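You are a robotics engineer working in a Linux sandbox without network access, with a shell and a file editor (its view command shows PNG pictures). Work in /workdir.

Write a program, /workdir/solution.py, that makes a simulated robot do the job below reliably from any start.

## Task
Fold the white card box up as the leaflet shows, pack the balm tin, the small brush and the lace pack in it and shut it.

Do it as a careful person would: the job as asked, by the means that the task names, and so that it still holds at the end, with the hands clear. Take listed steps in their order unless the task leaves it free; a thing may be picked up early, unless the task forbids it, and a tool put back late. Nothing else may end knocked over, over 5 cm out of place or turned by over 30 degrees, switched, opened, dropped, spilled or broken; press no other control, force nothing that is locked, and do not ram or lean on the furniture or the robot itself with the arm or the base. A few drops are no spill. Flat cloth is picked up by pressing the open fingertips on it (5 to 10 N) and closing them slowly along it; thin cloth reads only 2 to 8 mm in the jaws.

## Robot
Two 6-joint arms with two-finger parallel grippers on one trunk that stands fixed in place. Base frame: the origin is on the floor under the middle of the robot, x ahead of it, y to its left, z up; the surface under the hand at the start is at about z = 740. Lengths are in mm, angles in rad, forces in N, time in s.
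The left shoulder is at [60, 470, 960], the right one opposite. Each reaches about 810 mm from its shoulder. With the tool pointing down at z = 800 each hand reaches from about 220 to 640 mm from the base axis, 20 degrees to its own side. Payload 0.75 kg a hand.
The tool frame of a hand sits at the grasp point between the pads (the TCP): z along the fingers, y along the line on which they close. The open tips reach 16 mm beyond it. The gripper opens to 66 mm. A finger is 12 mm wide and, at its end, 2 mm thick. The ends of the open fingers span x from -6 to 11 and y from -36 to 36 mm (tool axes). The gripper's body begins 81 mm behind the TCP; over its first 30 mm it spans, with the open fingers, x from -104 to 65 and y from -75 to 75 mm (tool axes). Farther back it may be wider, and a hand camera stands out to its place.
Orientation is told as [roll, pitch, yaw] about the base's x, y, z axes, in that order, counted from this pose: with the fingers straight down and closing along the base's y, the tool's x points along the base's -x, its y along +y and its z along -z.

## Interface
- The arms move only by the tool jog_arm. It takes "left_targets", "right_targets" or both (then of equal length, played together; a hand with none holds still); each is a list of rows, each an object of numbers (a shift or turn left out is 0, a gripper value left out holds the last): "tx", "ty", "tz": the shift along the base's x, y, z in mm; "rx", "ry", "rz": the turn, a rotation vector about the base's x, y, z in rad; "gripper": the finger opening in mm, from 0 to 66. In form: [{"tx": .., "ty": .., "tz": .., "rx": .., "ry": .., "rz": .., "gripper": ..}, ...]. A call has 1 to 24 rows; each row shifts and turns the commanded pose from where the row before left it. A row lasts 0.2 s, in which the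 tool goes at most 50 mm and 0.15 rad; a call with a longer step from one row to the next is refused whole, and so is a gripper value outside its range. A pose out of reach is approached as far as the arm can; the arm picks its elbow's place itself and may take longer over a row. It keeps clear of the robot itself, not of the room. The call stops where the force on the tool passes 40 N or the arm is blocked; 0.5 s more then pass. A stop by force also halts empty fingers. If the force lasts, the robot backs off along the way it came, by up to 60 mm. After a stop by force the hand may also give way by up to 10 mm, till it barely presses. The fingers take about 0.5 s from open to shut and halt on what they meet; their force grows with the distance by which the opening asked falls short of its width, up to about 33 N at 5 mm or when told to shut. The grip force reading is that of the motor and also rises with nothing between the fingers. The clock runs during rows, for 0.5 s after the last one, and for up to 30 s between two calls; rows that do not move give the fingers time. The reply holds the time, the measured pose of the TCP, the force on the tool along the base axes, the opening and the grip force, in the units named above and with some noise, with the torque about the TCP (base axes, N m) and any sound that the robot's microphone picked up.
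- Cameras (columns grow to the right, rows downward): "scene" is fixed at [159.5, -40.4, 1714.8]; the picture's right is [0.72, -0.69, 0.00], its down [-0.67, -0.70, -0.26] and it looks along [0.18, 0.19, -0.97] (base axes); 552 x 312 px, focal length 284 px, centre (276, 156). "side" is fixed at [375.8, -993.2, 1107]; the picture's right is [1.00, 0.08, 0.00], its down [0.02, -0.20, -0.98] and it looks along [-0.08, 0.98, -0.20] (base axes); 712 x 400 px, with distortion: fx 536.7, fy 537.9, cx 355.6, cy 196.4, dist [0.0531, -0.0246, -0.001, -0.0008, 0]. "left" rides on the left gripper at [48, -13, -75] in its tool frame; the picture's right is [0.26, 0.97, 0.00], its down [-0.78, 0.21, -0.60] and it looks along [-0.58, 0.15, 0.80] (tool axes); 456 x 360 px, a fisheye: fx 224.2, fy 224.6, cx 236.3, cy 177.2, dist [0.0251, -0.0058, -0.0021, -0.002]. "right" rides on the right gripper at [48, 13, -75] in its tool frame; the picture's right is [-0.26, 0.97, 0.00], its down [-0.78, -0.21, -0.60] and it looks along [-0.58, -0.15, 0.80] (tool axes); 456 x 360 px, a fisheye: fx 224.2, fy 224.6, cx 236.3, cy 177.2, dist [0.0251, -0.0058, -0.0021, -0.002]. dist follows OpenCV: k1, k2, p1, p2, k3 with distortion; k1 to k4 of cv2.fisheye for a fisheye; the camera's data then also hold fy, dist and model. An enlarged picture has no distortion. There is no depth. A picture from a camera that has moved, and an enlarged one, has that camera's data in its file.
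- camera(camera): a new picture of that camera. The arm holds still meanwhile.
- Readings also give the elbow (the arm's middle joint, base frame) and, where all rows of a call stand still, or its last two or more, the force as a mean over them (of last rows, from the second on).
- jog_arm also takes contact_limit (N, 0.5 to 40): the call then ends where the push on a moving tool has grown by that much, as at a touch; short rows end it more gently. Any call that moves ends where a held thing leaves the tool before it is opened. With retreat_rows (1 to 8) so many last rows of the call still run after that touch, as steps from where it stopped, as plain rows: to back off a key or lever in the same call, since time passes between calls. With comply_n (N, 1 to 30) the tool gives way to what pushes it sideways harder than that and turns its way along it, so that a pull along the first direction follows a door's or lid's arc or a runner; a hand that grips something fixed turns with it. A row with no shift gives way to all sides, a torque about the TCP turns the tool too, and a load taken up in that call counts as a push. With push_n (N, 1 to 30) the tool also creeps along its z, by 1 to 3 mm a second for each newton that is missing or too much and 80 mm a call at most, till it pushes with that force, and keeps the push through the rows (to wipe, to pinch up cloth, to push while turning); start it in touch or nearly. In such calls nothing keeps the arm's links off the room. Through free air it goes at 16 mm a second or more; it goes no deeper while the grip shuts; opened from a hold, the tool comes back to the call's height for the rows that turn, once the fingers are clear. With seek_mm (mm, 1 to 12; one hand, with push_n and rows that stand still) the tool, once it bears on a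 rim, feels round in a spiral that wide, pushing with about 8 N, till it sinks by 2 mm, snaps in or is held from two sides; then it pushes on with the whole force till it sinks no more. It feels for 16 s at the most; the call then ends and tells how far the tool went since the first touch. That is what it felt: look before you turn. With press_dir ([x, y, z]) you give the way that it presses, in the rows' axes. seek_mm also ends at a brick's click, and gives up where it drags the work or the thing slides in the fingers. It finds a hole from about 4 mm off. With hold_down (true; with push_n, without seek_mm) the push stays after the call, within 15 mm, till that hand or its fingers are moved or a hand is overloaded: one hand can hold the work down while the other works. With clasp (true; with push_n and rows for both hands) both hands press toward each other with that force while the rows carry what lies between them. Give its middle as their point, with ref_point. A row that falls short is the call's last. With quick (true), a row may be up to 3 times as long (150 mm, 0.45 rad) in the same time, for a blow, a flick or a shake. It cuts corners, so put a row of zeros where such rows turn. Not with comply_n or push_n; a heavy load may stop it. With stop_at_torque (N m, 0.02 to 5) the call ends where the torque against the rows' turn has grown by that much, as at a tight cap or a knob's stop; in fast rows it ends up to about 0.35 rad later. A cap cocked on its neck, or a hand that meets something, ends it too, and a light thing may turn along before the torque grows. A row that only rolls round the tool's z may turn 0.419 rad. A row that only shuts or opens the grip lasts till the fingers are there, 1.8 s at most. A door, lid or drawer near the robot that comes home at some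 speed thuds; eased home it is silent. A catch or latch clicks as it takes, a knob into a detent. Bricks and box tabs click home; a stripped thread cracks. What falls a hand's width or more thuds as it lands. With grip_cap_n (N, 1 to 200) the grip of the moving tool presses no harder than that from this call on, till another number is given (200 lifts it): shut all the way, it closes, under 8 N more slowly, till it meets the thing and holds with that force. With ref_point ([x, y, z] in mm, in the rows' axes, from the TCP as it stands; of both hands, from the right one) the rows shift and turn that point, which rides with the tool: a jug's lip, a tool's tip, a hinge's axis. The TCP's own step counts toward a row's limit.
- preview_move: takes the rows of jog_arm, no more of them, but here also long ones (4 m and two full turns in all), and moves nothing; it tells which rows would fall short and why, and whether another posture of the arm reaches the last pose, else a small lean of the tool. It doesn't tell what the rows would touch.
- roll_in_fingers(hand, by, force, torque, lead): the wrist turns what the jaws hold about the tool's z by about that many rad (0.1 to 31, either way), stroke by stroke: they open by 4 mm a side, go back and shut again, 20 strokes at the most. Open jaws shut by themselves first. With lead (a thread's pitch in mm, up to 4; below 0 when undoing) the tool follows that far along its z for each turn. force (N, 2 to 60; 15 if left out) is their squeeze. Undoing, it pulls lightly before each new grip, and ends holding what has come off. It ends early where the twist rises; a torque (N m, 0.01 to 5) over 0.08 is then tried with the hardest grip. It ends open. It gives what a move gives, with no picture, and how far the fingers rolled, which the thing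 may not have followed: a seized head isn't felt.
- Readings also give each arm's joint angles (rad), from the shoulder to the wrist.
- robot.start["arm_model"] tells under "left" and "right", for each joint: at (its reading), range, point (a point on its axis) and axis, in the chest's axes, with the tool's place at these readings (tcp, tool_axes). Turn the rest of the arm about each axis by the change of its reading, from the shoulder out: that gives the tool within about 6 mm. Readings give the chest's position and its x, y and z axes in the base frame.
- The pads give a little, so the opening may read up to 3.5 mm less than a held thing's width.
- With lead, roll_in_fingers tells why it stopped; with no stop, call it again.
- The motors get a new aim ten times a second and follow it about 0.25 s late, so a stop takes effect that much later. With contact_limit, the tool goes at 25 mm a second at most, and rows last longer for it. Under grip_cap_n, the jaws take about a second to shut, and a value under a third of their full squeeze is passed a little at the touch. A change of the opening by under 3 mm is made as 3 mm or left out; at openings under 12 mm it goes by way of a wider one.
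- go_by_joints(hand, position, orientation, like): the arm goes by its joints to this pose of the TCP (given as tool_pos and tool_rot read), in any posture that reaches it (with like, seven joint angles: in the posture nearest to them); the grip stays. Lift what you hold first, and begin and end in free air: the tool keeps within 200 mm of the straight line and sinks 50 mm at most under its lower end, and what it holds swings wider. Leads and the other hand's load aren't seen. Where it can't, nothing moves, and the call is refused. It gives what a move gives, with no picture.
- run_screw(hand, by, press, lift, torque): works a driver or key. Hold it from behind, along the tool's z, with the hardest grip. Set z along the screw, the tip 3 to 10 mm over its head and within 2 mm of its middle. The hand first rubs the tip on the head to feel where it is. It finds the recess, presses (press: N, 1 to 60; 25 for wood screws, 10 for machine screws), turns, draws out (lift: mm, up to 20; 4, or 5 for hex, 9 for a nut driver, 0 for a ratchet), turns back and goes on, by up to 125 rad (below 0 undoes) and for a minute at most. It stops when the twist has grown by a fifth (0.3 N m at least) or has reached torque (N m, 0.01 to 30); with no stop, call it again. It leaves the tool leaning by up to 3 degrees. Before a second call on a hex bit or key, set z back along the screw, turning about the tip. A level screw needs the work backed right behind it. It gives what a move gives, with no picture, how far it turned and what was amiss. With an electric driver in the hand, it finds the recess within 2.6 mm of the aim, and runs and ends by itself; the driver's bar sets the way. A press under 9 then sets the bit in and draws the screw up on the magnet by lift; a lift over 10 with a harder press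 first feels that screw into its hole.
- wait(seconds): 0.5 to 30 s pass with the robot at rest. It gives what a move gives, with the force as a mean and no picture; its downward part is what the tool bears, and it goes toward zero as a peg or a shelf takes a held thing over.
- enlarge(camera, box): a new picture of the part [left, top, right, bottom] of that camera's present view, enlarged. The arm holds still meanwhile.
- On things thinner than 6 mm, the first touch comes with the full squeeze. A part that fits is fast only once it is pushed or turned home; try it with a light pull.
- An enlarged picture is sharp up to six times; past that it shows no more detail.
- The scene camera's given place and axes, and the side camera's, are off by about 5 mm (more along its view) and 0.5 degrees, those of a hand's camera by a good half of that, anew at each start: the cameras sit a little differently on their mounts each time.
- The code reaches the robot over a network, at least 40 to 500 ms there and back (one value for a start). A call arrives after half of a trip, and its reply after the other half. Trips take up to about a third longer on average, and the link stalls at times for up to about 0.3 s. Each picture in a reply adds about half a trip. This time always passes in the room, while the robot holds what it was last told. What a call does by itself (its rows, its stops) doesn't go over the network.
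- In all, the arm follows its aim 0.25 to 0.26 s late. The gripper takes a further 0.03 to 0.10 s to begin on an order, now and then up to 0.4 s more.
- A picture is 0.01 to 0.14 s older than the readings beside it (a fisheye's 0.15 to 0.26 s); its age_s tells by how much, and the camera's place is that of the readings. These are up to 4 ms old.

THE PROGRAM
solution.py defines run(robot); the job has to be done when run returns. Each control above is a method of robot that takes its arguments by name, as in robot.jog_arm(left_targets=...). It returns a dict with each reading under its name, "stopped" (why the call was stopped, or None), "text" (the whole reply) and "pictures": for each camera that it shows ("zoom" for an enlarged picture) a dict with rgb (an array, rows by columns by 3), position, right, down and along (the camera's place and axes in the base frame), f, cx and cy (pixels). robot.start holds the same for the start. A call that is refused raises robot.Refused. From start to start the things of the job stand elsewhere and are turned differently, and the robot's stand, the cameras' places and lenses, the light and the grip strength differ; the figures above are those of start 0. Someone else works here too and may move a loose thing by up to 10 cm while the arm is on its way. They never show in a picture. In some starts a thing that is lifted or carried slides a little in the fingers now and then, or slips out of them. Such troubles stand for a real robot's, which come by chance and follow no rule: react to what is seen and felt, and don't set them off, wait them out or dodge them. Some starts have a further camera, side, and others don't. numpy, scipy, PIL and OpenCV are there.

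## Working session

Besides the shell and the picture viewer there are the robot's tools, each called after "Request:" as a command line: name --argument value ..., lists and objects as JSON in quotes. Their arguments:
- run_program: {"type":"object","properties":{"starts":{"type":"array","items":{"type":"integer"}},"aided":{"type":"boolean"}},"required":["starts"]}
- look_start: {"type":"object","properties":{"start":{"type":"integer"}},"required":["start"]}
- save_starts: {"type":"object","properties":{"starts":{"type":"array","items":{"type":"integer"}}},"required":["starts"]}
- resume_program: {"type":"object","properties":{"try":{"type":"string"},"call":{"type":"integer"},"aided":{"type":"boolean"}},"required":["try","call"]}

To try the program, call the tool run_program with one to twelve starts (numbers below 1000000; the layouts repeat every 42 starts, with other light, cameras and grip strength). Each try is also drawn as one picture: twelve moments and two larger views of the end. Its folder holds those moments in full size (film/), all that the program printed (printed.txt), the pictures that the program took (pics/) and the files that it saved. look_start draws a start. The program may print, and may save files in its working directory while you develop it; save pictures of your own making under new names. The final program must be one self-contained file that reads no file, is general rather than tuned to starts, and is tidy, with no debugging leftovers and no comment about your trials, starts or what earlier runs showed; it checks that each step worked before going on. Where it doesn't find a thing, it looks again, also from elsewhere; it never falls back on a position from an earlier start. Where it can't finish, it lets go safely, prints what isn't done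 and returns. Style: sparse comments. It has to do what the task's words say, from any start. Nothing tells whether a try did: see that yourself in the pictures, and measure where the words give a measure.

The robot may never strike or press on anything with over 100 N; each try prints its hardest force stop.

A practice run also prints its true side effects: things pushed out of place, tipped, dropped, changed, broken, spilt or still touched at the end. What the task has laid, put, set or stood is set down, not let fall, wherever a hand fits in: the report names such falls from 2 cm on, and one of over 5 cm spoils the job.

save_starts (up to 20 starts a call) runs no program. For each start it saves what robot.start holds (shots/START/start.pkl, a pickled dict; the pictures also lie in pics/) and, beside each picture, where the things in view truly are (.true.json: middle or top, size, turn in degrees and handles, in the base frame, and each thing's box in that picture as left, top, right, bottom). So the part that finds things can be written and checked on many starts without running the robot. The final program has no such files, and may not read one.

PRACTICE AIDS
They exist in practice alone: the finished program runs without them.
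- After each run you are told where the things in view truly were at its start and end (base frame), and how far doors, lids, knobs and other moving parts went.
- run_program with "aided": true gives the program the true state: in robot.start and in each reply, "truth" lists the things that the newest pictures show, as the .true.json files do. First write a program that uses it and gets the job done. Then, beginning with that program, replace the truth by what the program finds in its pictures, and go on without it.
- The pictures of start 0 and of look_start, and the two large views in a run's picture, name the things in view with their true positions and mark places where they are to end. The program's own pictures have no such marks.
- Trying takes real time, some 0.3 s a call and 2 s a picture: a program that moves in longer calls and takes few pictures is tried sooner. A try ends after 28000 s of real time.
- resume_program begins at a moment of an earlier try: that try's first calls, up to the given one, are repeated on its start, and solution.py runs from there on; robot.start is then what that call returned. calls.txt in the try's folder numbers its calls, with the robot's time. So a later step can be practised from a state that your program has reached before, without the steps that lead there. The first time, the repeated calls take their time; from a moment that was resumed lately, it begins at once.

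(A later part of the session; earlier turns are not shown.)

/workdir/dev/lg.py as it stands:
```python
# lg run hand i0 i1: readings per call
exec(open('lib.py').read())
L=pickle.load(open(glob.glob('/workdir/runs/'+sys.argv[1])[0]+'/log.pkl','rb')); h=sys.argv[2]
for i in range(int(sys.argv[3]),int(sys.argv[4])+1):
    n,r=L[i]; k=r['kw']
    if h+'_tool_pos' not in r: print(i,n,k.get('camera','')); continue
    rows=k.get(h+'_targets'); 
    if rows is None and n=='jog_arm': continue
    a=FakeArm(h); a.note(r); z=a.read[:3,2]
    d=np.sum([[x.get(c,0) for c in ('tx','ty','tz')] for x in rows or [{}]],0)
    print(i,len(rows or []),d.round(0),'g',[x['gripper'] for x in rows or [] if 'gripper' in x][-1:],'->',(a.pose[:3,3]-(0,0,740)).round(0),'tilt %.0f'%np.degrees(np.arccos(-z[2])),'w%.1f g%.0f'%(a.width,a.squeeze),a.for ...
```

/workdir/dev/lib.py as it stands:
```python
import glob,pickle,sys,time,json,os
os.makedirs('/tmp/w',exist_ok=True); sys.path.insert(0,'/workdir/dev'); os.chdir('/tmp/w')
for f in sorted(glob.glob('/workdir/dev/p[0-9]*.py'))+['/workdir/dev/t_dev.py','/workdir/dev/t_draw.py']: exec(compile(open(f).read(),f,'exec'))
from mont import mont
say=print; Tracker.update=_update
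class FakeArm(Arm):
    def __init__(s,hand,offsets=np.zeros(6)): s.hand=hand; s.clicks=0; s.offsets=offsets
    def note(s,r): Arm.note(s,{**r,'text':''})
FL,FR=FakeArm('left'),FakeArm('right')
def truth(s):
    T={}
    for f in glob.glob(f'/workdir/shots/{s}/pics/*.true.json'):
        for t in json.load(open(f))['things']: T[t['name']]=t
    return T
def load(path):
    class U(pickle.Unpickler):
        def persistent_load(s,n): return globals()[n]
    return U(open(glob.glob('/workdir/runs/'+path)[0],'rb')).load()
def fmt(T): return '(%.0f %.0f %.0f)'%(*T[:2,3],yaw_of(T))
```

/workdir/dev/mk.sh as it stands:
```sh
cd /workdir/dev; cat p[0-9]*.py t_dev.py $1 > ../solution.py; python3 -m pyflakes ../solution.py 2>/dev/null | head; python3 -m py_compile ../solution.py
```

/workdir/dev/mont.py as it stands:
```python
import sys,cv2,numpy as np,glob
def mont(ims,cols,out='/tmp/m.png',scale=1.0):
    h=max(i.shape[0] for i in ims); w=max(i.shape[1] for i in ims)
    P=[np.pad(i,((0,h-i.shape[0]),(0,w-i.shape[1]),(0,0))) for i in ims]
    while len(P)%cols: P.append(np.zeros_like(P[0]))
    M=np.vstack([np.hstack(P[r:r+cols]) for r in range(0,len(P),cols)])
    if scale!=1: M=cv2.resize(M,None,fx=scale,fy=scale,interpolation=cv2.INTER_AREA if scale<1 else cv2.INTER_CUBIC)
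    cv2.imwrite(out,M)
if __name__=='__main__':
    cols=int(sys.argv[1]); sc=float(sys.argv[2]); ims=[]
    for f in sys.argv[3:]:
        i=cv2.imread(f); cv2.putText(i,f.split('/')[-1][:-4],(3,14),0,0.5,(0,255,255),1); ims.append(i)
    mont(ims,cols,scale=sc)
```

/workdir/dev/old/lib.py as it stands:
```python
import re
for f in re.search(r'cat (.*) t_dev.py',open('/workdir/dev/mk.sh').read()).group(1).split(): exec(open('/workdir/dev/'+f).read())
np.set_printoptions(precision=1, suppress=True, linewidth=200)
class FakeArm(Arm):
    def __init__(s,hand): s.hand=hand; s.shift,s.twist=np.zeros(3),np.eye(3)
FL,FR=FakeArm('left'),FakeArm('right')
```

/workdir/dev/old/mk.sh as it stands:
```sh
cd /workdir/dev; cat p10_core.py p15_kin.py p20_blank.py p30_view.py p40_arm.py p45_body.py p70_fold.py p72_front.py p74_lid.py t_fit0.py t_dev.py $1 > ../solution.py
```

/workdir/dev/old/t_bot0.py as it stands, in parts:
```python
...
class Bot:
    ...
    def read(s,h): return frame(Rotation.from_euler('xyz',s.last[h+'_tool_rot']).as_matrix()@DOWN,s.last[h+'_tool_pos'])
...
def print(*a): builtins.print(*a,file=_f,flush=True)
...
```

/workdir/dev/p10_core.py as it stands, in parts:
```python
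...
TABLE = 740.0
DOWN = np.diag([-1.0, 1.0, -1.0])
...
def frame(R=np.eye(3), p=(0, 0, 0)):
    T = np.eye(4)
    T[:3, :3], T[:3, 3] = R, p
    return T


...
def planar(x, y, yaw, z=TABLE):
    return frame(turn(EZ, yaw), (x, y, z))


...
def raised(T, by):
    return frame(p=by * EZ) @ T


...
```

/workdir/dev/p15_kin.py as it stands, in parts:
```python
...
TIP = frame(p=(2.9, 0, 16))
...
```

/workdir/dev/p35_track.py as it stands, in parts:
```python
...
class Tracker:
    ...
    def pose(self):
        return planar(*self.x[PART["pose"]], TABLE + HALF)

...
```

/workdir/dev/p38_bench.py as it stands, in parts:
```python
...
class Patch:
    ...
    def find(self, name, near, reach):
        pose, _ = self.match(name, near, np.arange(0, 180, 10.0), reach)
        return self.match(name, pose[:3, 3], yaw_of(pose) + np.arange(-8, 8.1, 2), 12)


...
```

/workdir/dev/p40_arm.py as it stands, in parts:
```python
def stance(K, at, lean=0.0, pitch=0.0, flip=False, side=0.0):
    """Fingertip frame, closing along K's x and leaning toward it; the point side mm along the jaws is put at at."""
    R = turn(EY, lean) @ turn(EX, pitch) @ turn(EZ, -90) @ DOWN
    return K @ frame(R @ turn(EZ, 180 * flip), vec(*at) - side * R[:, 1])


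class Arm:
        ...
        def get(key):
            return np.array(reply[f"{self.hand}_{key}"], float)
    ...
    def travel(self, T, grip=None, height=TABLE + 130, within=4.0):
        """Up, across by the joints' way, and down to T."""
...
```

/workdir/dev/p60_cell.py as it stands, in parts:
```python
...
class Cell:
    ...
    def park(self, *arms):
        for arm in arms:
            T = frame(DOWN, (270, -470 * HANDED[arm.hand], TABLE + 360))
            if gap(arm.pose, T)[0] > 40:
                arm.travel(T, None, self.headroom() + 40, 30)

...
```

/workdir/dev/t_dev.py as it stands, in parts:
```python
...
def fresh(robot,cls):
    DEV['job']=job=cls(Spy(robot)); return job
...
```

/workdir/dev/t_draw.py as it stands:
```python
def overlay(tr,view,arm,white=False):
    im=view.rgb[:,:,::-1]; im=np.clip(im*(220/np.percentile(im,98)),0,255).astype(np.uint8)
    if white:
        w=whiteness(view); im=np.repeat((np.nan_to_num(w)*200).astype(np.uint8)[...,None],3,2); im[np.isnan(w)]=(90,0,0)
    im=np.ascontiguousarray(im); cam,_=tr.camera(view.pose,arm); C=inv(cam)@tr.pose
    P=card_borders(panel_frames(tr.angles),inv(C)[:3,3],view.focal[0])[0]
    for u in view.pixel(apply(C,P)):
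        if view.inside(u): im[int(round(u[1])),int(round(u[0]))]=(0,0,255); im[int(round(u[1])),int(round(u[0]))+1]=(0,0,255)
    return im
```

```bash
cd /workdir/dev; cat p10_core.py p15_kin.py; sed -n 1,147p p20_blank.py
```

```text
import numpy as np
import cv2
from scipy.optimize import least_squares
from scipy.spatial import cKDTree
from scipy.spatial.transform import Rotation

TABLE = 740.0
DOWN = np.diag([-1.0, 1.0, -1.0])
EX, EY, EZ = np.eye(3)


def vec(*a):
    return np.array(a, float)


def unit(v):
    return v / np.linalg.norm(v)


def unit_rows(v):
    return v / (np.linalg.norm(v, axis=-1, keepdims=True) + 1e-9)


def dots(a, b):
    return (a * b).sum(-1, keepdims=True)


def rot(v):
    return cv2.Rodrigues(np.asarray(v, float))[0]


def turn(axis, deg):
    return rot(np.radians(deg) * np.asarray(axis, float))


def log_rot(R):
    return Rotation.from_matrix(R).as_rotvec()


def frame(R=np.eye(3), p=(0, 0, 0)):
    T = np.eye(4)
    T[:3, :3], T[:3, 3] = R, p
    return T


def about(R, p):
    return frame(R, p - R @ p)


def apply(T, P):
    return np.asarray(P, float) @ T[:3, :3].T + T[:3, 3]


inv = np.linalg.inv


def yaw_of(T):
    return np.degrees(np.arctan2(T[1, 0], T[0, 0]))


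def planar(x, y, yaw, z=TABLE):
    return frame(turn(EZ, yaw), (x, y, z))


def between(A, B, share):
    R = rot(share * log_rot(B[:3, :3] @ A[:3, :3].T)) @ A[:3, :3]
    return frame(R, A[:3, 3] + share * (B[:3, 3] - A[:3, 3]))


def gap(A, B):
    return np.linalg.norm(B[:3, 3] - A[:3, 3]), np.degrees(np.linalg.norm(log_rot(B[:3, :3] @ A[:3, :3].T)))


def raised(T, by):
    return frame(p=by * EZ) @ T


def grid(*axes):
    return np.stack(np.meshgrid(*axes, indexing="ij"), -1).reshape(-1, len(axes))


class Stuck(Exception):
    """A step that can't be brought about."""


SHOULDER = {"left": vec(60, 470, 960), "right": vec(60, -470, 960)}
HANDED = {"left": -1.0, "right": 1.0}
JOINT_LOW = vec(-3.05, -1.81, 0.035, -3.05, -1.83, -3.05)
JOINT_HIGH = vec(3.05, 1.22, 3.10, 3.05, 2.19, 3.05)
UPPER_ARM, FOREARM, WRIST = vec(60, 0, 300), 300.0, 199.7
FLANGE = np.array([[0, 0, 1.0], [0, 1, 0], [-1, 0, 0]])
TIP = frame(p=(2.9, 0, 16))


def chain(hand, q):
    """The tool's frame, with each joint's axis and a point on it."""
    s = HANDED[hand]
    R, p, axes, points = np.eye(3), SHOULDER[hand], [], []
    for axis, angle, link in ((s * EZ, q[0], 0 * EX), (EY, q[1], UPPER_ARM), (EY, q[2] - np.pi / 2, FOREARM * EX),
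                              (s * EX, q[3], 0 * EX), (EY, q[4], WRIST * EX), (s * EX, q[5], 0 * EX)):
        axes.append(R @ axis)
        points.append(p)
        R = R @ rot(axis * angle)
        p = p + R @ link
    return frame(R @ FLANGE, p), np.array(axes), np.array(points)


def joints_for(hand, T):
    """Elbow-up joint angles for tool frames; the arm is stretched where one is out of reach."""
    s, upper = HANDED[hand], np.linalg.norm(UPPER_ARM)
    x, y, z = np.moveaxis(T[..., :3, 3] - WRIST * T[..., :3, 2] - SHOULDER[hand], -1, 0)
    d, swing = np.clip(np.sqrt(x * x + y * y + z * z), 60, upper + FOREARM - 0.01), np.arctan2(y, x)
    lean = np.arctan2(np.hypot(x, y), z) - np.arccos((upper ** 2 + d * d - FOREARM ** 2) / (2 * upper * d))
    bend = np.pi - np.arccos((upper ** 2 + FOREARM ** 2 - d * d) / (2 * upper * FOREARM))
    kink = np.arctan2(UPPER_ARM[0], UPPER_ARM[2])
    forearm = Rotation.from_euler("ZY", np.c_[np.ravel(swing), np.ravel(lean + bend) - np.pi / 2])
    M = forearm.inv().as_matrix().reshape(T[..., :3, :3].shape) @ T[..., :3, :3] @ FLANGE.T
    return np.stack([s * swing, lean - kink, bend + kink, s * np.arctan2(M[..., 1, 0], -M[..., 2, 0]),
                     np.arccos(M[..., 0, 0].clip(-1, 1)), s * np.arctan2(M[..., 0, 1], M[..., 0, 2])], -1)


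def nearest_wrist(q, near):
    """The same tool frame with the wrist turned the way that lies nearest to the given joint angles."""
    ways = [q.copy(), q * vec(1, 1, 1, 1, -1, 1) + vec(0, 0, 0, np.pi, 0, np.pi)]
    for way in ways:
        way[3::2] += 2 * np.pi * np.round((near[3::2] - way[3::2]) / (2 * np.pi))
    return min(ways, key=lambda way: abs(way - near).sum())


# The blank in its own frame: origin in the middle of the floor panel, lid toward +y, z up.
HALF = 1.5


def mirrored(half):
    return half + [(-x, y) for x, y in half[::-1]]


def blank_panels():
    """name: (parent, point on the crease, crease axis, outline)"""
    panels = {
        "floor": (None, (0, 0), (1, 0), mirrored([(91.5, -71.5), (91.5, 71.5)])),
        "front": ("floor", (0, -71.5), (-1, 0), mirrored([(93.5, -120.5), (93.5, -71.5)])),
        "top": ("front", (0, -120.5), (-1, 0), mirrored([(89.5, -127.4), (89.5, -120.5)])),
        "inner": ("top", (0, -127.4), (-1, 0), mirrored(
            [(33, -175), (35, -177.7), (66.3, -177.7), (68.3, -175), (86.5, -175), (89.5, -127.4)])),
        "back": ("floor", (0, 71.5), (1, 0), mirrored([(92, 71.5), (92, 120.6)])),
        "lid": ("back", (0, 120.6), (1, 0), mirrored([(87.2, 120.6), (87.2, 253.6)])),
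        "flap": ("lid", (0, 253.6), (1, 0), mirrored([(81.5, 253.6), (71, 294)])),
    }
    for tag, s in (("R", 1), ("L", -1)):
        def side(pts):
            return [(s * x, y) for x, y in pts[::s]]
        panels["side" + tag] = ("floor", (91.5 * s, 0), (0, -s),
                                side([(91.5, -68.2), (141, -68.2), (141, 68.2), (91.5, 68.2)]))
        panels["fear" + tag] = ("side" + tag, (0, -68.2), (-1, 0),
                                side([(95.3, -127.7), (129, -127.7), (139, -108), (139, -68.2), (95.3, -68.2)]))
        panels["bear" + tag] = ("side" + tag, (0, 68.2), (1, 0),
                                side([(95.3, 68.2), (139, 68.2), (139, 105.5), (129.5, 124), (95.3, 124)]))
        panels["wing" + tag] = ("lid", (87.2 * s, 0), (0, -s),
                                side([(87.2, 127), (96, 128.7), (103.8, 133.7), (111.4, 142), (121.3, 156.7),
                                      (128.5, 172.4), (128.5, 231.2), (87.2, 246.6)]))
    return panels


PANELS = blank_panels()
NAMES = list(PANELS)
HINGES = NAMES[1:]
INDEX = {n: i for i, n in enumerate(NAMES)}
PARENT = np.array([INDEX.get(PANELS[n][0], 0) for n in NAMES])
SLOTS = [[(s * x, y) for x, y in [(32, -67.3), (32, -62.8), (68.8, -62.8), (68.8, -67.3)][::s]] for s in (1, -1)]


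def panel_frames(angles):
    """Flat blank coordinates to the box frame, for each panel."""
    out = [np.eye(4)]
    for name in HINGES:
        parent, point, axis, _ = PANELS[name]
        out.append(out[INDEX[parent]] @ about(turn((*axis, 0), angles.get(name, 0.0)), vec(*point, 0)))
    return np.array(out)


def carried_by(name):
    kids = [n for n in NAMES if PANELS[n][0] == name]
    return [INDEX[name]] + [i for k in kids for i in carried_by(k)]


def label_map():
    labels = np.full((1000, 600), 255, np.uint8)
    for i, outline in enumerate([PANELS[n][3] for n in NAMES]):
        cv2.fillPoly(labels, [np.round((np.array(outline) + (150, 190)) * 32).astype(np.int32)], i, shift=4)
    return labels


LABELS = label_map()


def label_at(xy):
    ij = np.round((np.nan_to_num(xy[..., :2]) + (150, 190)).clip(-1, 600) * 2).astype(int)
    return LABELS[ij[..., 1].clip(0, 999), ij[..., 0].clip(0, 599)]


def edge_samples(step=4.0):
    """Points along the cut edges, and along the creases: place, outward normal and panel."""
    cuts, creases = [], []
    for i, outline in [(INDEX[n], PANELS[n][3]) for n in NAMES] + [(0, s) for s in SLOTS]:
        pts = np.array(outline, float)
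        for a, b in zip(pts, np.roll(pts, -1, 0)):
            length = np.linalg.norm(b - a)
            t = (b - a) / length
            count = int(round(length / step))
            for k in range(count):
                p, n = a + (k + 0.5) / count * (b - a), vec(t[1], -t[0])
                beyond = label_at(p + 1.1 * n)
                if beyond in (255, i) or beyond == PARENT[i]:
                    (cuts if beyond in (255, i) else creases).append((*p, 0, *n, 0, i))
    return [(r[:, :3], r[:, 3:6], r[:, 6].astype(int)) for r in map(np.array, (cuts, creases))]


CUT_EDGES, CREASE_LINES = edge_samples()


def card_points(angles, step=6.0):
    """Points all over the panels, in the box frame."""
    P = grid(np.arange(-140, 141, step), np.arange(-174, 295, step), [0.0])
    P, panel = P[label_at(P) < 255], label_at(P)[label_at(P) < 255]
    return placed(panel_frames(angles), np.r_[P, CUT_EDGES[0]], np.r_[P, CUT_EDGES[0]], np.r_[panel, CUT_EDGES[2]])[0]


def first_hit(frames, eye, points, *skip):
    """Along each ray from eye through a point: the share of that way to the first panel that isn't skipped."""
    e = np.einsum("pji,pj->pi", frames[:, :3, :3], eye - frames[:, :3, 3])[:, None]
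    d = (points - eye) @ frames[:, :3, :3]
    t = (np.sign(e[..., 2]) * HALF - e[..., 2]) / np.where(abs(d[..., 2]) < 1e-9, 1e-9, d[..., 2])
    panel = np.arange(len(NAMES))[:, None]
    hit = (t > 0) & (label_at(e + t[..., None] * d) == panel)
    for own in skip:
        hit &= panel != own
    return np.where(hit, t, np.inf).min(0)


def placed(frames, at, out, panel):
    M = frames[panel]
    return np.einsum("nij,nj->ni", M[:, :3, :3], at) + M[:, :3, 3], np.einsum("nij,nj->ni", M[:, :3, :3], out), M[:, :3, 2]


def cut_borders(frames, eye, focal):
    middle, out, up = placed(frames, *CUT_EDGES)
    panel, far, sight = CUT_EDGES[2], np.linalg.norm(eye - middle, axis=1), unit_rows(eye - middle)
    up = up * np.sign(dots(sight, up))
    face, cut = dots(sight, up), dots(sight, out)
    near, rear = middle + HALF * up, middle - HALF * up
    seen = first_hit(frames, eye, near - out, panel) > 1 - 1 / far
    behind = first_hit(frames, eye, np.where(cut > 0, rear + 3.5 * unit_rows(face * out - cut * up), near + 4 * out), panel)
    backed, brown = np.isfinite(behind), 2 * HALF * cut[:, 0] * focal / far > 1.2
    upper = seen & np.where(face[:, 0] > 0.12, brown | ~backed, brown & backed)
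    lower = seen & brown & backed & (behind > 1 + 3 / far)
    along = np.cross(up, out)
    return [[v[upper] for v in (near, along, out - up * (cut > 0), panel)], [v[lower] for v in (rear, along, up, panel)]]


def crease_borders(frames, eye):
    middle, out, up = placed(frames, *CREASE_LINES)
    panel = CREASE_LINES[2]
    into_parent, along = placed(frames, *CREASE_LINES[:2], PARENT[panel])[1], np.cross(up, out)
    off = unit_rows(np.cross(eye - middle, along))
    off *= np.sign(dots(off, out - into_parent))
    rim = (dots(off, out) > -0.05) & (dots(off, into_parent) < 0.05)
    free = np.isinf(first_hit(frames, eye, middle + 2.5 * off)) & np.isinf(first_hit(frames, eye, middle + 6 * off))
    return [v[rim[:, 0] & free] for v in (middle + HALF * off, along, off, PARENT[panel])]


def card_borders(frames, eye, focal):
    """Where a camera sees the white of the card end: place, tangent, the way off the white, and panel."""
    return [np.concatenate(v) for v in zip(*cut_borders(frames, eye, focal), crease_borders(frames, eye))]
```

```bash
cd /workdir/dev; cat > d28.py <<'EOF'
# ridge presses: per run, helper presses
exec(open('lib.py').read())
for run in sys.argv[1:]:
  for d in sorted(glob.glob('/workdir/runs/'+run)):
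    try: L=pickle.load(open(d+'/log.pkl','rb'))
    except Exception as e: continue
    out=open(d+'/out.txt').read()
    import re
    sq=[int(x) for x in re.findall(r'#(\d+) squeezed',out)]
    for s in sq:
        best=None; n=0; clicks=[]
        for i in range(s,min(s+140,len(L))):
            nm,r=L[i]
            if 'left_tool_pos' not in r: continue
            k=r['kw']
            if k.get('right_targets') and k['right_targets'][0].get('gripper')==50: break
            if k.get('left_targets'):
                a=FakeArm('left'); a.note(r)
                if a.pose[2,3]<810 and a.width<3:
                    n+=1
                    if best is None or a.force[2]>best[0]: best=(a.force[2],i,a.joints.copy(),a.force.copy(),a.torque.copy() if hasattr(a,'torque') else 0,a.pose.copy())
        txt=[int(x) for x in re.findall(r'#(\d+) TEXT .*click',out) if s<=int(x)<=i]
        if best: print(d.split('/')[-1],s,'n',n,'F',best[3].round(0),'q',np.round(best[2],2).tolist(),'tip',(best[5][:3,3]-(0,0,740)).round(0),'z',best[5][:3,2].round(2).tolist(),'clicks',[t-s for t in txt])
EOF
python3 d28.py '057_*' '056_*'
```

```text
057_start10 1313 n 33 F [ 4. -7. 27.] q [1.14, 0.57, 1.72, 0.11, 0.39, 2.55] tip [276. -21.  50.] z [0.15, -0.42, -0.89] clicks [28]
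057_start11 1432 n 36 F [ 2. -1. 18.] q [1.21, 0.64, 1.58, -0.1, 0.46, 2.61] tip [267. -58.  56.] z [0.2, -0.41, -0.89] clicks []
057_start11 1519 n 38 F [ 3. -2. 19.] q [1.2, 0.61, 1.63, -0.1, 0.42, 2.61] tip [272. -48.  55.] z [0.21, -0.42, -0.88] clicks []
057_start11 1611 n 37 F [ 2. -5. 19.] q [1.2, 0.62, 1.62, -0.1, 0.41, 2.61] tip [273. -50.  54.] z [0.21, -0.42, -0.88] clicks []
057_start11 1699 n 49 F [ 2. -7. 25.] q [1.19, 0.61, 1.64, -0.09, 0.37, 2.6] tip [272. -51.  55.] z [0.21, -0.45, -0.87] clicks []
057_start11 1813 n 59 F [  4. -10.  29.] q [1.18, 0.62, 1.64, -0.06, 0.35, 2.54] tip [280. -52.  55.] z [0.22, -0.46, -0.86] clicks []
057_start13 1266 n 53 F [ 1. -5. 26.] q [1.16, 0.56, 1.72, 0.13, 0.4, 2.4] tip [262. -24.  54.] z [0.13, -0.42, -0.9] clicks []
057_start14 1579 n 31 F [ 4. -9. 26.] q [1.19, 0.66, 1.56, -0.09, 0.44, 2.79] tip [279. -58.  50.] z [0.21, -0.41, -0.89] clicks [31]
057_start2 1306 n 36 F [  3. -10.  31.] q [1.14, 0.56, 1.77, 0.17, 0.31, 2.32] tip [271. -22.  52.] z [0.16, -0.47, -0.87] clicks [26]
057_start3 1337 n 21 F [-1. -5. 26.] q [1.07, 0.37, 2.08, 0.58, 0.28, 1.78] tip [244.  59.  56.] z [0.07, -0.45, -0.89] clicks [26]
057_start4 1429 n 39 F [  4. -10.  33.] q [1.09, 0.51, 1.86, 0.64, 0.32, 1.6] tip [259.  -6.  55.] z [0.06, -0.52, -0.86] clicks [28]
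057_start5 1268 n 49 F [ 0. -2. 25.] q [1.18, 0.48, 1.88, 0.13, 0.31, 2.53] tip [242.   2.  54.] z [0.13, -0.43, -0.89] clicks []
057_start5 1367 n 47 F [ 1. -3. 24.] q [1.16, 0.49, 1.87, 0.19, 0.33, 2.43] tip [247.   1.  54.] z [0.12, -0.43, -0.89] clicks []
057_start5 1463 n 48 F [ 1. -5. 24.] q [1.15, 0.5, 1.84, 0.24, 0.35, 2.36] tip [251.  -1.  54.] z [0.1, -0.43, -0.9] clicks []
057_start5 1566 n 44 F [ 3. -6. 22.] q [1.14, 0.51, 1.83, 0.27, 0.35, 2.3] tip [256.  -4.  54.] z [0.1, -0.44, -0.89] clicks []
057_start5 1660 n 50 F [ 1. -7. 26.] q [1.13, 0.52, 1.82, 0.31, 0.35, 2.23] tip [256.  -7.  54.] z [0.1, -0.45, -0.89] clicks [49]
057_start6 1373 n 41 F [  4. -13.  32.] q [1.04, 0.54, 1.8, 0.54, 0.39, 1.66] tip [284.   2.  49.] z [0.05, -0.47, -0.88] clicks [31]
057_start7 1333 n 34 F [ 2. -9. 28.] q [1.16, 0.59, 1.7, 0.11, 0.34, 2.47] tip [269. -38.  52.] z [0.16, -0.46, -0.87] clicks [28]
056_start0 1419 n 16 F [ 0. -2. 20.] q [1.16, 0.59, 1.66, 0.05, 0.45, 2.49] tip [271. -30.  51.] z [0.15, -0.4, -0.91] clicks [20]
056_start1 1500 n 23 F [-2. -3. 26.] q [0.99, 0.44, 1.95, 0.62, 0.44, 1.53] tip [270.  50.  54.] z [-0.01, -0.44, -0.9] clicks [25]
056_start16 1548 n 34 F [ 2. -8. 32.] q [1.1, 0.56, 1.75, 0.2, 0.33, 2.38] tip [290. -16.  54.] z [0.17, -0.46, -0.87] clicks [32]
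056_start20 1578 n 36 F [ 2. -4. 28.] q [1.14, 0.57, 1.73, 0.18, 0.4, 2.37] tip [266. -20.  50.] z [0.12, -0.42, -0.9] clicks [28]
056_start28 1463 n 36 F [ 6. -7. 31.] q [1.12, 0.64, 1.6, 0.11, 0.42, 2.4] tip [300. -44.  52.] z [0.17, -0.44, -0.88] clicks [32]
056_start3 1370 n 42 F [ 1. -3. 25.] q [1.07, 0.36, 2.1, 0.56, 0.26, 1.83] tip [245.  64.  56.] z [0.09, -0.45, -0.89] clicks [40]
056_start35 1351 n 35 F [ 2. -8. 28.] q [1.15, 0.58, 1.72, 0.08, 0.4, 2.44] tip [271. -22.  48.] z [0.15, -0.41, -0.9] clicks [32]
056_start5 1360 n 41 F [ 2. -5. 24.] q [1.16, 0.49, 1.86, 0.18, 0.34, 2.47] tip [248.   2.  54.] z [0.12, -0.43, -0.9] clicks [37]
056_start6 1387 n 46 F [ 1. 17. 31.] q [1.05, 0.69, 1.69, 0.45, 0.37, 1.8] tip [293. -11.   4.] z [0.06, -0.43, -0.9] clicks []
056_start6 1484 n 44 F [ 3. -3. 35.] q [1.1, 0.56, 1.75, 0.4, 0.37, 1.93] tip [272. -21.  51.] z [0.08, -0.48, -0.87] clicks [46]
056_start8 1518 n 34 F [ 5. -9. 30.] q [1.12, 0.57, 1.73, 0.19, 0.35, 2.43] tip [282. -23.  51.] z [0.15, -0.45, -0.88] clicks [22]
056_start9 1399 n 32 F [ 5. -6. 26.] q [1.13, 0.54, 1.76, 0.18, 0.34, 2.45] tip [274. -19.  57.] z [0.15, -0.46, -0.88] clicks [28]
```

```bash
cd /workdir/dev; ls ../runs/057_start11; sed -n '1450,1456p' ../runs/057_start11/calls.txt | cut -c1-300; python3 lg.py 057_start11 left 1433 1485; python3 lg.py 057_start10 left 1314 1360
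```

```text
calls.txt
film
film.png
log.pkl
mark_bearL.pkl
mark_bearR.pkl
mark_cal.pkl
mark_ears.pkl
mark_fearL.pkl
mark_fearR.pkl
mark_flap.pkl
mark_inner.pkl
mark_room.pkl
mark_sideL.pkl
mark_sideR.pkl
mark_wingL.pkl
mark_wingR.pkl
out.txt
pics
printed.txt
solution.py
1450 1746.9 s jog_arm
1451 1747.7 s jog_arm
1452 1748.5 s jog_arm
1453 1749.2 s jog_arm
1454 1750.0 s jog_arm
1455 1750.8 s jog_arm
1456 1751.5 s jog_arm
1433 3 [-63. -79.  65.] g [50.0] -> [252. -19. 107.] tilt 22 w49.9 g0 [ 1. -2. -6.] 
1434 1 [ 2. -3. 13.] g [50.0] -> [256. -23. 119.] tilt 24 w49.9 g0 [-0. -1. -5.] 
1435 camera left
1436 2 [ 12. -32. -51.] g [0.0] -> [267. -58.  81.] tilt 25 w9.0 g0 [-3.  6.  2.] 
1437 1 [  1.   3. -13.] g [0.0] -> [268. -55.  69.] tilt 24 w0.0 g26 [-3.  8.  1.] 
1438 1 [-0.  0. -4.] g [] -> [269. -56.  67.] tilt 24 w0.0 g25 [-2.  4.  3.] 
1439 1 [-1.  0. -4.] g [] -> [269. -57.  65.] tilt 24 w0.0 g26 [-1.  1.  5.] 
1440 1 [-1.  1. -3.] g [] -> [269. -57.  63.] tilt 25 w0.0 g26 [ 0. -1.  3.] 
1441 1 [-1.  1. -3.] g [] -> [269. -55.  60.] tilt 25 w0.0 g26 [ 1. -2.  3.] 
1442 1 [-1.  0. -3.] g [] -> [269. -55.  57.] tilt 25 w0.0 g26 [1. 0. 4.] 
1443 1 [-1. -0. -3.] g [] -> [268. -55.  55.] tilt 25 w0.0 g26 [-1.  1.  5.] 
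1444 1 [-1. -0. -4.] g [] -> [268. -57.  56.] tilt 25 w0.0 g25 [-2.  4. 11.] 
1445 1 [-1.  1. -3.] g [] -> [268. -58.  56.] tilt 26 w0.0 g25 [-0.  1. 14.] 
1446 1 [-1.  1. -2.] g [] -> [268. -58.  56.] tilt 26 w0.0 g26 [ 1. -2. 14.] 
1447 1 [-1.  1. -2.] g [] -> [267. -59.  56.] tilt 27 w0.0 g26 [ 1. -1. 16.] 
1448 1 [-1.  2. -2.] g [] -> [267. -59.  56.] tilt 27 w0.0 g26 [ 1. -1. 16.] 
1449 1 [-1.  1. -2.] g [] -> [267. -58.  56.] tilt 27 w0.0 g26 [ 2. -2. 17.] 
1450 1 [-1.  1. -2.] g [] -> [267. -59.  56.] tilt 27 w0.0 g26 [ 1. -2. 16.] 
1451 1 [-1.  1. -2.] g [] -> [267. -59.  56.] tilt 27 w0.0 g26 [ 2. -2. 17.] 
1452 1 [-1.  1. -3.] g [] -> [267. -59.  56.] tilt 27 w0.0 g26 [ 2. -2. 17.] 
1453 1 [-1.  1. -3.] g [] -> [267. -58.  56.] tilt 27 w0.0 g26 [ 2. -2. 16.] 
1454 1 [-1.  1. -3.] g [] -> [267. -58.  56.] tilt 27 w0.0 g25 [ 2. -2. 16.] 
1455 1 [-1.  1. -3.] g [] -> [267. -58.  56.] tilt 27 w0.0 g26 [ 1. -2. 17.] 
1456 1 [-1.  1. -3.] g [] -> [267. -58.  56.] tilt 27 w0.0 g26 [ 1. -2. 17.] 
1457 1 [-1.  1. -3.] g [] -> [267. -58.  56.] tilt 27 w0.0 g26 [ 3. -1. 16.] 
1458 1 [-1.  1. -3.] g [] -> [267. -58.  56.] tilt 27 w0.0 g26 [ 1. -2. 17.] 
1459 1 [-1.  1. -3.] g [] -> [267. -58.  56.] tilt 27 w0.0 g26 [ 2. -2. 17.] 
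1460 1 [-1.  1. -3.] g [] -> [267. -58.  56.] tilt 27 w0.0 g26 [ 2. -1. 18.] 
1461 1 [-1.  1. -3.] g [] -> [267. -58.  56.] tilt 27 w0.0 g25 [ 3. -0. 16.] 
1462 1 [-1.  1. -3.] g [] -> [267. -58.  56.] tilt 27 w0.0 g25 [ 1. -2. 17.] 
1463 1 [-1.  1. -3.] g [] -> [267. -58.  56.] tilt 27 w0.0 g26 [ 2.  0. 17.] 
1464 1 [-1.  1. -3.] g [] -> [267. -58.  56.] tilt 27 w0.0 g26 [ 2. -0. 17.] 
1465 1 [-1.  1. -3.] g [] -> [267. -58.  56.] tilt 27 w0.0 g26 [ 2. -0. 16.] 
1466 1 [-1.  1. -3.] g [] -> [266. -58.  56.] tilt 27 w0.0 g26 [ 0. -1. 16.] 
1467 1 [-1.  1. -4.] g [] -> [266. -58.  56.] tilt 27 w0.0 g25 [ 2. -0. 16.] 
1468 1 [-1.  1. -4.] g [] -> [266. -58.  56.] tilt 27 w0.0 g26 [ 1.  1. 16.] 
1469 1 [-1.  1. -4.] g [] -> [266. -58.  56.] tilt 27 w0.0 g26 [ 1. -0. 16.] 
1470 1 [-1.  1. -4.] g [] -> [266. -58.  56.] tilt 27 w0.0 g25 [ 1. -0. 17.] 
1471 1 [-1.  1. -4.] g [] -> [266. -58.  56.] tilt 27 w0.0 g26 [ 1. -1. 16.] 
1472 1 [-1.  1. -4.] g [] -> [266. -58.  56.] tilt 27 w0.0 g26 [ 1. -1. 16.] 
1473 2 [-4. 29. 64.] g [] -> [252. -19.  89.] tilt 20 w0.0 g26 [ 2. -9. -3.] 
1476 18 [ 31. 493. 275.] g [] -> [280. 481. 372.] tilt 6 w0.0 g26 [-4.  1. -5.] 
1477 1 [ -2.   4. -10.] g [] -> [281. 486. 364.] tilt 7 w0.0 g26 [ 5. -0.  5.] 
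1480 enlarge scene
1481 16 [  37. -455. -260.] g [60.0] -> [318.  26. 104.] tilt 17 w59.8 g0 [-4.  6.  1.] 
1482 1 [  0.  -5. -36.] g [60.0] -> [317.  18.  72.] tilt 20 w59.8 g0 [ 1. -1.  3.] 
1483 camera left
1484 2 [  1.   2. -66.] g [] -> [317.  19.   6.] tilt 20 w59.8 g0 [ 1. -1.  3.] 
1485 1 [ 0.  0. -4.] g [] -> [316.  20.   0.] tilt 20 w59.8 g0 [-0. -0.  4.] 
1314 3 [-62. -54.  39.] g [50.0] -> [261.  10. 104.] tilt 19 w50.3 g0 [ 1. -1. -5.] 
1315 1 [ 1. -4. 13.] g [50.0] -> [264.   6. 117.] tilt 20 w50.3 g0 [ 0. -0. -5.] 
1316 camera left
1317 2 [ 11. -24. -51.] g [0.0] -> [275. -19.  81.] tilt 22 w0.0 g0 [-1.  3.  3.] 
1318 1 [  0.   0. -14.] g [0.0] -> [273. -19.  66.] tilt 20 w0.0 g25 [-4.  7.  1.] 
1319 1 [2. 0. 1.] g [0.0] -> [274. -20.  66.] tilt 20 w0.0 g25 [-3.  6.  1.] 
1320 1 [0. 2. 1.] g [0.0] -> [276. -20.  65.] tilt 21 w0.0 g25 [-0.  1.  0.] 
1321 1 [-0.  1. -4.] g [] -> [276. -20.  65.] tilt 21 w0.0 g25 [ 1. -2.  2.] 
1322 1 [-1.  1. -4.] g [] -> [276. -19.  62.] tilt 21 w0.0 g25 [ 0. -1.  3.] 
1323 1 [-1.  0. -3.] g [] -> [276. -20.  60.] tilt 21 w0.0 g24 [ 0. -1.  3.] 
1324 1 [-1.  1. -3.] g [] -> [276. -18.  57.] tilt 21 w0.0 g24 [ 0. -2.  2.] 
1325 1 [-0. -0. -4.] g [] -> [276. -18.  53.] tilt 21 w0.0 g25 [-1.  1.  5.] 
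1326 1 [-1. -0. -3.] g [] -> [276. -19.  53.] tilt 21 w0.0 g25 [-0.  1.  7.] 
1327 1 [-1.  0. -4.] g [] -> [276. -20.  53.] tilt 22 w0.0 g25 [-1.  4. 12.] 
1328 1 [-1.  1. -3.] g [] -> [276. -21.  53.] tilt 22 w0.0 g25 [-1.  5. 13.] 
1329 1 [-1.  1. -3.] g [] -> [276. -22.  53.] tilt 22 w0.0 g25 [-0.  2. 16.] 
1330 1 [-1.  1. -2.] g [] -> [276. -22.  52.] tilt 23 w0.0 g25 [-1.  2. 16.] 
1331 1 [-1.  2. -2.] g [] -> [276. -22.  52.] tilt 23 w0.0 g24 [-1.  2. 18.] 
1332 1 [-1.  2. -2.] g [] -> [276. -22.  52.] tilt 24 w0.0 g25 [-0.  0. 19.] 
1333 1 [-1.  2. -2.] g [] -> [276. -22.  52.] tilt 24 w0.0 g25 [ 2. -2. 19.] 
1334 1 [-1.  2. -2.] g [] -> [276. -22.  52.] tilt 24 w0.0 g24 [ 1. -2. 21.] 
1335 1 [-1.  2. -1.] g [] -> [276. -22.  52.] tilt 24 w0.0 g25 [ 2. -3. 20.] 
1336 1 [-1.  2. -2.] g [] -> [276. -22.  52.] tilt 25 w0.0 g25 [ 1. -3. 22.] 
1337 1 [-1.  2. -2.] g [] -> [276. -22.  52.] tilt 25 w0.0 g25 [ 2. -4. 23.] 
1338 1 [-1.  2. -2.] g [] -> [276. -21.  51.] tilt 25 w0.0 g24 [ 2. -6. 23.] 
1339 1 [-1.  1. -2.] g [] -> [276. -21.  51.] tilt 26 w0.0 g25 [ 3. -5. 24.] 
1340 1 [-1.  1. -2.] g [] -> [276. -21.  50.] tilt 26 w0.0 g25 [ 5. -6. 24.] 
1341 1 [-1.  1. -2.] g [] -> [276. -21.  50.] tilt 26 w0.0 g25 [ 3. -6. 25.] 
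1342 1 [-1.  1. -1.] g [] -> [276. -21.  50.] tilt 26 w0.0 g25 [ 3. -6. 26.] 
1343 1 [-1.  1. -1.] g [] -> [276. -21.  50.] tilt 26 w0.0 g25 [ 4. -6. 27.] 
1344 1 [-1.  1. -1.] g [] -> [276. -21.  50.] tilt 27 w0.0 g24 [ 4. -7. 27.] 
1345 1 [-1.  1. -1.] g [] -> [276. -20.  50.] tilt 27 w0.0 g25 [ 5. -7. 26.] 
1346 1 [-1.  1. -1.] g [] -> [276. -20.  50.] tilt 27 w0.0 g24 [ 4. -7. 26.] 
1347 1 [-1.  1. -1.] g [] -> [276. -20.  50.] tilt 27 w0.0 g24 [ 5. -6. 26.] 
1348 1 [-1.  1. -1.] g [] -> [276. -20.  49.] tilt 27 w0.0 g26 [ 4. -6. 26.] 
1349 1 [-1.  1. -1.] g [] -> [276. -20.  49.] tilt 27 w0.0 g24 [ 5. -7. 27.] 
1350 1 [-1.  0. -1.] g [] -> [276. -20.  49.] tilt 27 w0.0 g25 [ 5. -6. 26.] 
1351 2 [-9. 25. 69.] g [] -> [250.  30.  72.] tilt 14 w0.0 g25 [ 3. -5. -5.] 
1354 19 [ 17. 433. 291.] g [] -> [264. 464. 373.] tilt 4 w0.0 g25 [-3.  0. -5.] 
1355 1 [ -2.   5. -11.] g [] -> [264. 471. 364.] tilt 2 w0.0 g25 [4. 0. 3.] 
1358 enlarge scene
```

```bash
cd /workdir/dev; cat > e3.py <<'EOF'
@guarded
def run(robot):
    j=fresh(robot,Job)
    j.right.travel(frame(DOWN,(270,-470,TABLE+360)),None,TABLE+300,30)
    a=j.left
    for y in (-120,-50,20,100):
        for lean,pitch in ((10,-20),(3,-30),(-5,-20),(0,0)):
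            T=stance(planar(420,y+66,0),(-79,-66,140),-lean,pitch,True)
            a.travel(T,0,TABLE+160)
            rows=[{'tz':-100.0}]+[{'tx':-10.0}]*20
            r=robot.preview_move(left_targets=rows)
            say(y,lean,pitch,a.pose[:3,3],a.pose[:3,2].round(2).tolist(),r['text'][:420].replace('\n',' | '))
EOF
sh mk.sh e3.py; cat lib.py
```

```text
import glob,pickle,sys,time,json,os
os.makedirs('/tmp/w',exist_ok=True); sys.path.insert(0,'/workdir/dev'); os.chdir('/tmp/w')
for f in sorted(glob.glob('/workdir/dev/p[0-9]*.py'))+['/workdir/dev/t_dev.py','/workdir/dev/t_draw.py']: exec(compile(open(f).read(),f,'exec'))
from mont import mont
say=print; Tracker.update=_update
class FakeArm(Arm):
    def __init__(s,hand,offsets=np.zeros(6)): s.hand=hand; s.clicks=0; s.offsets=offsets
    def note(s,r): Arm.note(s,{**r,'text':''})
FL,FR=FakeArm('left'),FakeArm('right')
def truth(s):
    T={}
    for f in glob.glob(f'/workdir/shots/{s}/pics/*.true.json'):
        for t in json.load(open(f))['things']: T[t['name']]=t
    return T
def load(path):
    class U(pickle.Unpickler):
        def persistent_load(s,n): return globals()[n]
    return U(open(glob.glob('/workdir/runs/'+path)[0],'rb')).load()
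def fmt(T): return '(%.0f %.0f %.0f)'%(*T[:2,3],yaw_of(T))
```

Request:
run_program --starts '[11]' --aided true

```text
start 11: the program ran to its end; ended at 56 s after 67 calls; force stops 0; side effects: none; picture: runs/058_start11/film.png
truly, at the start (base frame, mm): white card box middle [395.0, 175.0, 741.0], turned 20.0 degrees; balm tin middle [304.0, -85.0, 750.0], turned 143.0 degrees; white card box inside top [395.0, 177.0, 743.0], turned 20.0 degrees; small brush middle [410.0, -126.0, 750.0], turned -70.0 degrees; lace pack middle [602.0, -130.0, 749.0], turned 176.0 degrees; white card box front wall middle [428.0, 85.0, 741.0], turned to -0.0 degrees (shut 90.0, open 0.0); white card box back wall middle [362.0, 266.0, 741.0], turned to -0.0 degrees (shut 90.0, open 0.0); white card box left side middle [286.0, 136.0, 741.0], turned to 0.0 degrees (shut 90.0, open 0.0); white card box wall top middle [438.0, 59.0, 741.0], turned to -0.0 degrees (shut 90.0, open 0.0); white card box right side middle [504.0, 215.0, 741.0], turned to 0.0 degrees (shut 90.0, open 0.0); white card box left front ear middle [319.0, 44.0, 741.0], turned to -0.0 degrees (shut 90.0, open 0.0); white card box left back ear middle [254.0, 226.0, 741.0], turned to 0.0 degrees (shut 90.0, open 0.0); white card box inner wall middle [447.0, 33.0, 741.0], turned to 0.0 degrees (shut 90.0, open 0.0); white card box right front ear middle [538.0, 123.0, 741.0], turned to -0.0 degrees (shut 90.0, open 0.0); white card box right back ear middle [472.0, 305.0, 741.0], turned to 0.0 degrees (shut 90.0, open 0.0); white card box lid middle [331.0, 351.0, 741.0], turned to 0.0 degrees (shut 90.0, open 0.0)
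truly, at the end (base frame, mm): white card box middle [395.0, 175.0, 741.0], turned 20.0 degrees; balm tin middle [304.0, -85.0, 750.0], turned 143.0 degrees; white card box inside top [395.0, 177.0, 743.0], turned 20.0 degrees; small brush middle [410.0, -126.0, 750.0], turned -70.0 degrees; lace pack middle [602.0, -130.0, 749.0], turned 176.0 degrees; white card box left side middle [286.0, 136.0, 741.0], turned to 0.0 degrees (shut 90.0, open 0.0); white card box left front ear middle [319.0, 44.0, 741.0], turned to -0.0 degrees (shut 90.0, open 0.0); white card box front wall middle [428.0, 85.0, 741.0], turned to -0.0 degrees (shut 90.0, open 0.0); white card box wall top middle [438.0, 59.0, 741.0], turned to -0.0 degrees (shut 90.0, open 0.0); white card box inner wall middle [447.0, 33.0, 741.0], turned to 0.0 degrees (shut 90.0, open 0.0); white card box left back ear middle [254.0, 226.0, 741.0], turned to 0.0 degrees (shut 90.0, open 0.0); white card box back wall middle [362.0, 266.0, 741.0], turned to -0.0 degrees (shut 90.0, open 0.0); white card box right side middle [504.0, 215.0, 741.0], turned to 0.0 degrees (shut 90.0, open 0.0); white card box right front ear middle [538.0, 123.0, 741.0], turned to -0.0 degrees (shut 90.0, open 0.0); white card box right back ear middle [472.0, 305.0, 741.0], turned to 0.0 degrees (shut 90.0, open 0.0); white card box left lid wing middle [231.0, 318.0, 741.0], turned to 0.0 degrees (shut 90.0, open 0.0)
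truly, parts that move: white card box front wall turns from 90 (shut) to 0 (open) degrees: -0 at the start, -0 to -0 on the way, -0 at the end; white card box back wall turns from 90 (shut) to 0 (open) degrees: -0 at the start, -0 to -0 on the way, -0 at the end; white card box left side turns from 90 (shut) to 0 (open) degrees: 0 at the start, 0 to 0 on the way, 0 at the end; white card box wall top turns from 90 (shut) to 0 (open) degrees: -0 at the start, -0 to -0 on the way, -0 at the end; white card box right side turns from 90 (shut) to 0 (open) degrees: 0 at the start, 0 to 0 on the way, 0 at the end; white card box left front ear turns from 90 (shut) to 0 (open) degrees: -0 at the start, -0 to -0 on the way, -0 at the end; white card box left back ear turns from 90 (shut) to 0 (open) degrees: 0 at the start, 0 to 0 on the way, 0 at the end; white card box inner wall turns from 90 (shut) to 0 (open) degrees: 0 at the start, 0 to 0 on the way, 0 at the end
```

```bash
cat /workdir/runs/058_start11/out.txt | cut -c1-520
```

```text
-120 10 -20 [ 343.2 -119.2  882. ] [0.17, -0.34, -0.92] left hand would fall short: row 17, 18, 19, 20, 21 (row 17: the arm would meet the robot's body; short by 11.0 mm and 0.0 rad; no clear posture reaches the last pose from here)
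-120 3 -30 [ 340.3 -119.6  880.6] [0.05, -0.5, -0.86] left hand would fall short: row 15, 16, 17, 18, 19, 20, 21 (row 15: the arm would meet the robot's body; short by 6.0 mm and 0.0 rad; no clear posture reaches the last pose from here)
-120 -5 -20 [ 340.7 -119.7  883.6] [-0.04, -0.44, -0.9] left hand would fall short: row 16, 17, 18, 19, 20, 21 (row 16: the arm would meet the robot's body; short by 6.0 mm and 0.0 rad; no clear posture reaches the last pose from here)
-120 0 0 [ 342.  -118.9  879.2] [0.15, -0.31, -0.94] left hand would fall short: row 15, 16, 17, 18, 19, 20, 21 (row 15: the arm would meet the robot's body; short by 7.0 mm and 0.0 rad; no clear posture reaches the last pose from here)
-50 10 -20 [341.1 -49.6 880.4] [0.16, -0.34, -0.93] left hand would fall short: row 15, 16, 17, 18, 19, 20, 21 (row 15: the arm would meet the robot's body; short by 6.0 mm and 0.0 rad; no clear posture reaches the last pose from here)
-50 3 -30 [341.2 -48.4 881.4] [0.05, -0.5, -0.86] left hand would fall short: row 15, 16, 17, 18, 19, 20, 21 (row 15: the arm would meet the robot's body; short by 4.0 mm and 0.0 rad; no clear posture reaches the last pose from here)
-50 -5 -20 [341.8 -49.9 879.2] [-0.08, -0.34, -0.94] left hand would fall short: row 16, 17, 18, 19, 20, 21 (row 16: the arm would meet the robot's body; short by 5.0 mm and 0.0 rad; no clear posture reaches the last pose from here)
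-50 0 0 [342.1 -48.6 879.9] [0.03, -0.05, -1.0] left hand would fall short: row 16, 17, 18, 19, 20, 21 (row 16: the arm would meet the robot's body; short by 7.0 mm and 0.0 rad; no clear posture reaches the last pose from here)
20 10 -20 [339.9  20.9 879.8] [0.16, -0.35, -0.92] left hand would fall short: row 15, 16, 17, 18, 19, 20, 21 (row 15: the arm would meet the robot's body; short by 5.0 mm and 0.0 rad; no clear posture reaches the last pose from here)
20 3 -30 [339.2  21.9 877.8] [0.04, -0.5, -0.87] left hand would fall short: row 15, 16, 17, 18, 19, 20, 21 (row 15: the arm would meet the robot's body; short by 4.0 mm and 0.0 rad; no clear posture reaches the last pose from here)
20 -5 -20 [341.6  20.1 879.3] [-0.08, -0.34, -0.94] left hand would fall short: row 16, 17, 18, 19, 20, 21 (row 16: the arm would meet the robot's body; short by 7.0 mm and 0.0 rad; no clear posture reaches the last pose from here)
20 0 0 [341.7  19.4 880.2] [0.0, 0.0, -1.0] left hand would fall short: row 17, 18, 19, 20, 21 (row 17: the arm would meet the robot's body; short by 11.0 mm and 0.0 rad; no clear posture reaches the last pose from here)
100 10 -20 [340.3 102.3 878.3] [0.17, -0.34, -0.93] left hand would fall short: row 15, 16, 17, 18, 19, 20, 21 (row 15: the arm would meet the robot's body; short by 11.0 mm and 0.0 rad; no clear posture reaches the last pose from here)
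100 3 -30 [341.3 100.2 881. ] [0.04, -0.51, -0.86] left hand would fall short: row 15, 16, 17, 18, 19, 20, 21 (row 15: the arm would meet the robot's body; short by 4.0 mm and 0.0 rad; no clear posture reaches the last pose from here)
100 -5 -20 [340.1  99.3 879.1] [-0.08, -0.35, -0.94] left hand would fall short: row 16, 17, 18, 19, 20, 21 (row 16: the arm would meet the robot's body; short by 8.0 mm and 0.0 rad; no clear posture reaches the last pose from here)
100 0 0 [341.8  99.  880. ] [0.0, 0.0, -1.0] left hand would fall short: row 16, 17, 18, 19, 20, 21 (row 16: the arm would meet the robot's body; short by 8.0 mm and 0.0 rad; no clear posture reaches the last pose from here)
```

```bash
cd /workdir/dev; cat > e3.py <<'EOF'
@guarded
def run(robot):
    j=fresh(robot,Job)
    for runn,i in (('057_start11',1443),('057_start5',1281),('057_start10',1325),('057_start13',1290)):
        L=pickle.load(open('/workdir/runs/'+runn+'/log.pkl','rb')); r=L[i][1]
        j.park(j.left); j.park(j.right)
        for a in (j.right,j.left):
            T=frame(Rotation.from_euler("xyz",r[a.hand+'_tool_rot']).as_matrix()@DOWN,r[a.hand+'_tool_pos'])@TIP
            a.travel(raised(T,60),r[a.hand+'_width'],TABLE+160,1.5); say(runn,a.hand,T[:3,3],a.pose[:3,3],T[:3,2].round(2).tolist(),T[:3,0].round(2).tolist())
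        for name,st in (('down',{'tz':-3.0}),('diag',{'tz':-3.0,'tx':-1.0,'ty':1.0}),('x',{'tx':-3.0}),('y',{'ty':3.0})):
            r=robot.preview_move(left_targets=[{'tz':-60.0}]+[st]*22,right_targets=[{'tz':-60.0}]+[{}]*22)
            t=r['text'].replace('\n',' | '); say('  ',name,t[:40],t[t.find('('):][:200])
EOF
sh mk.sh e3.py
```

```text
(no output)
```

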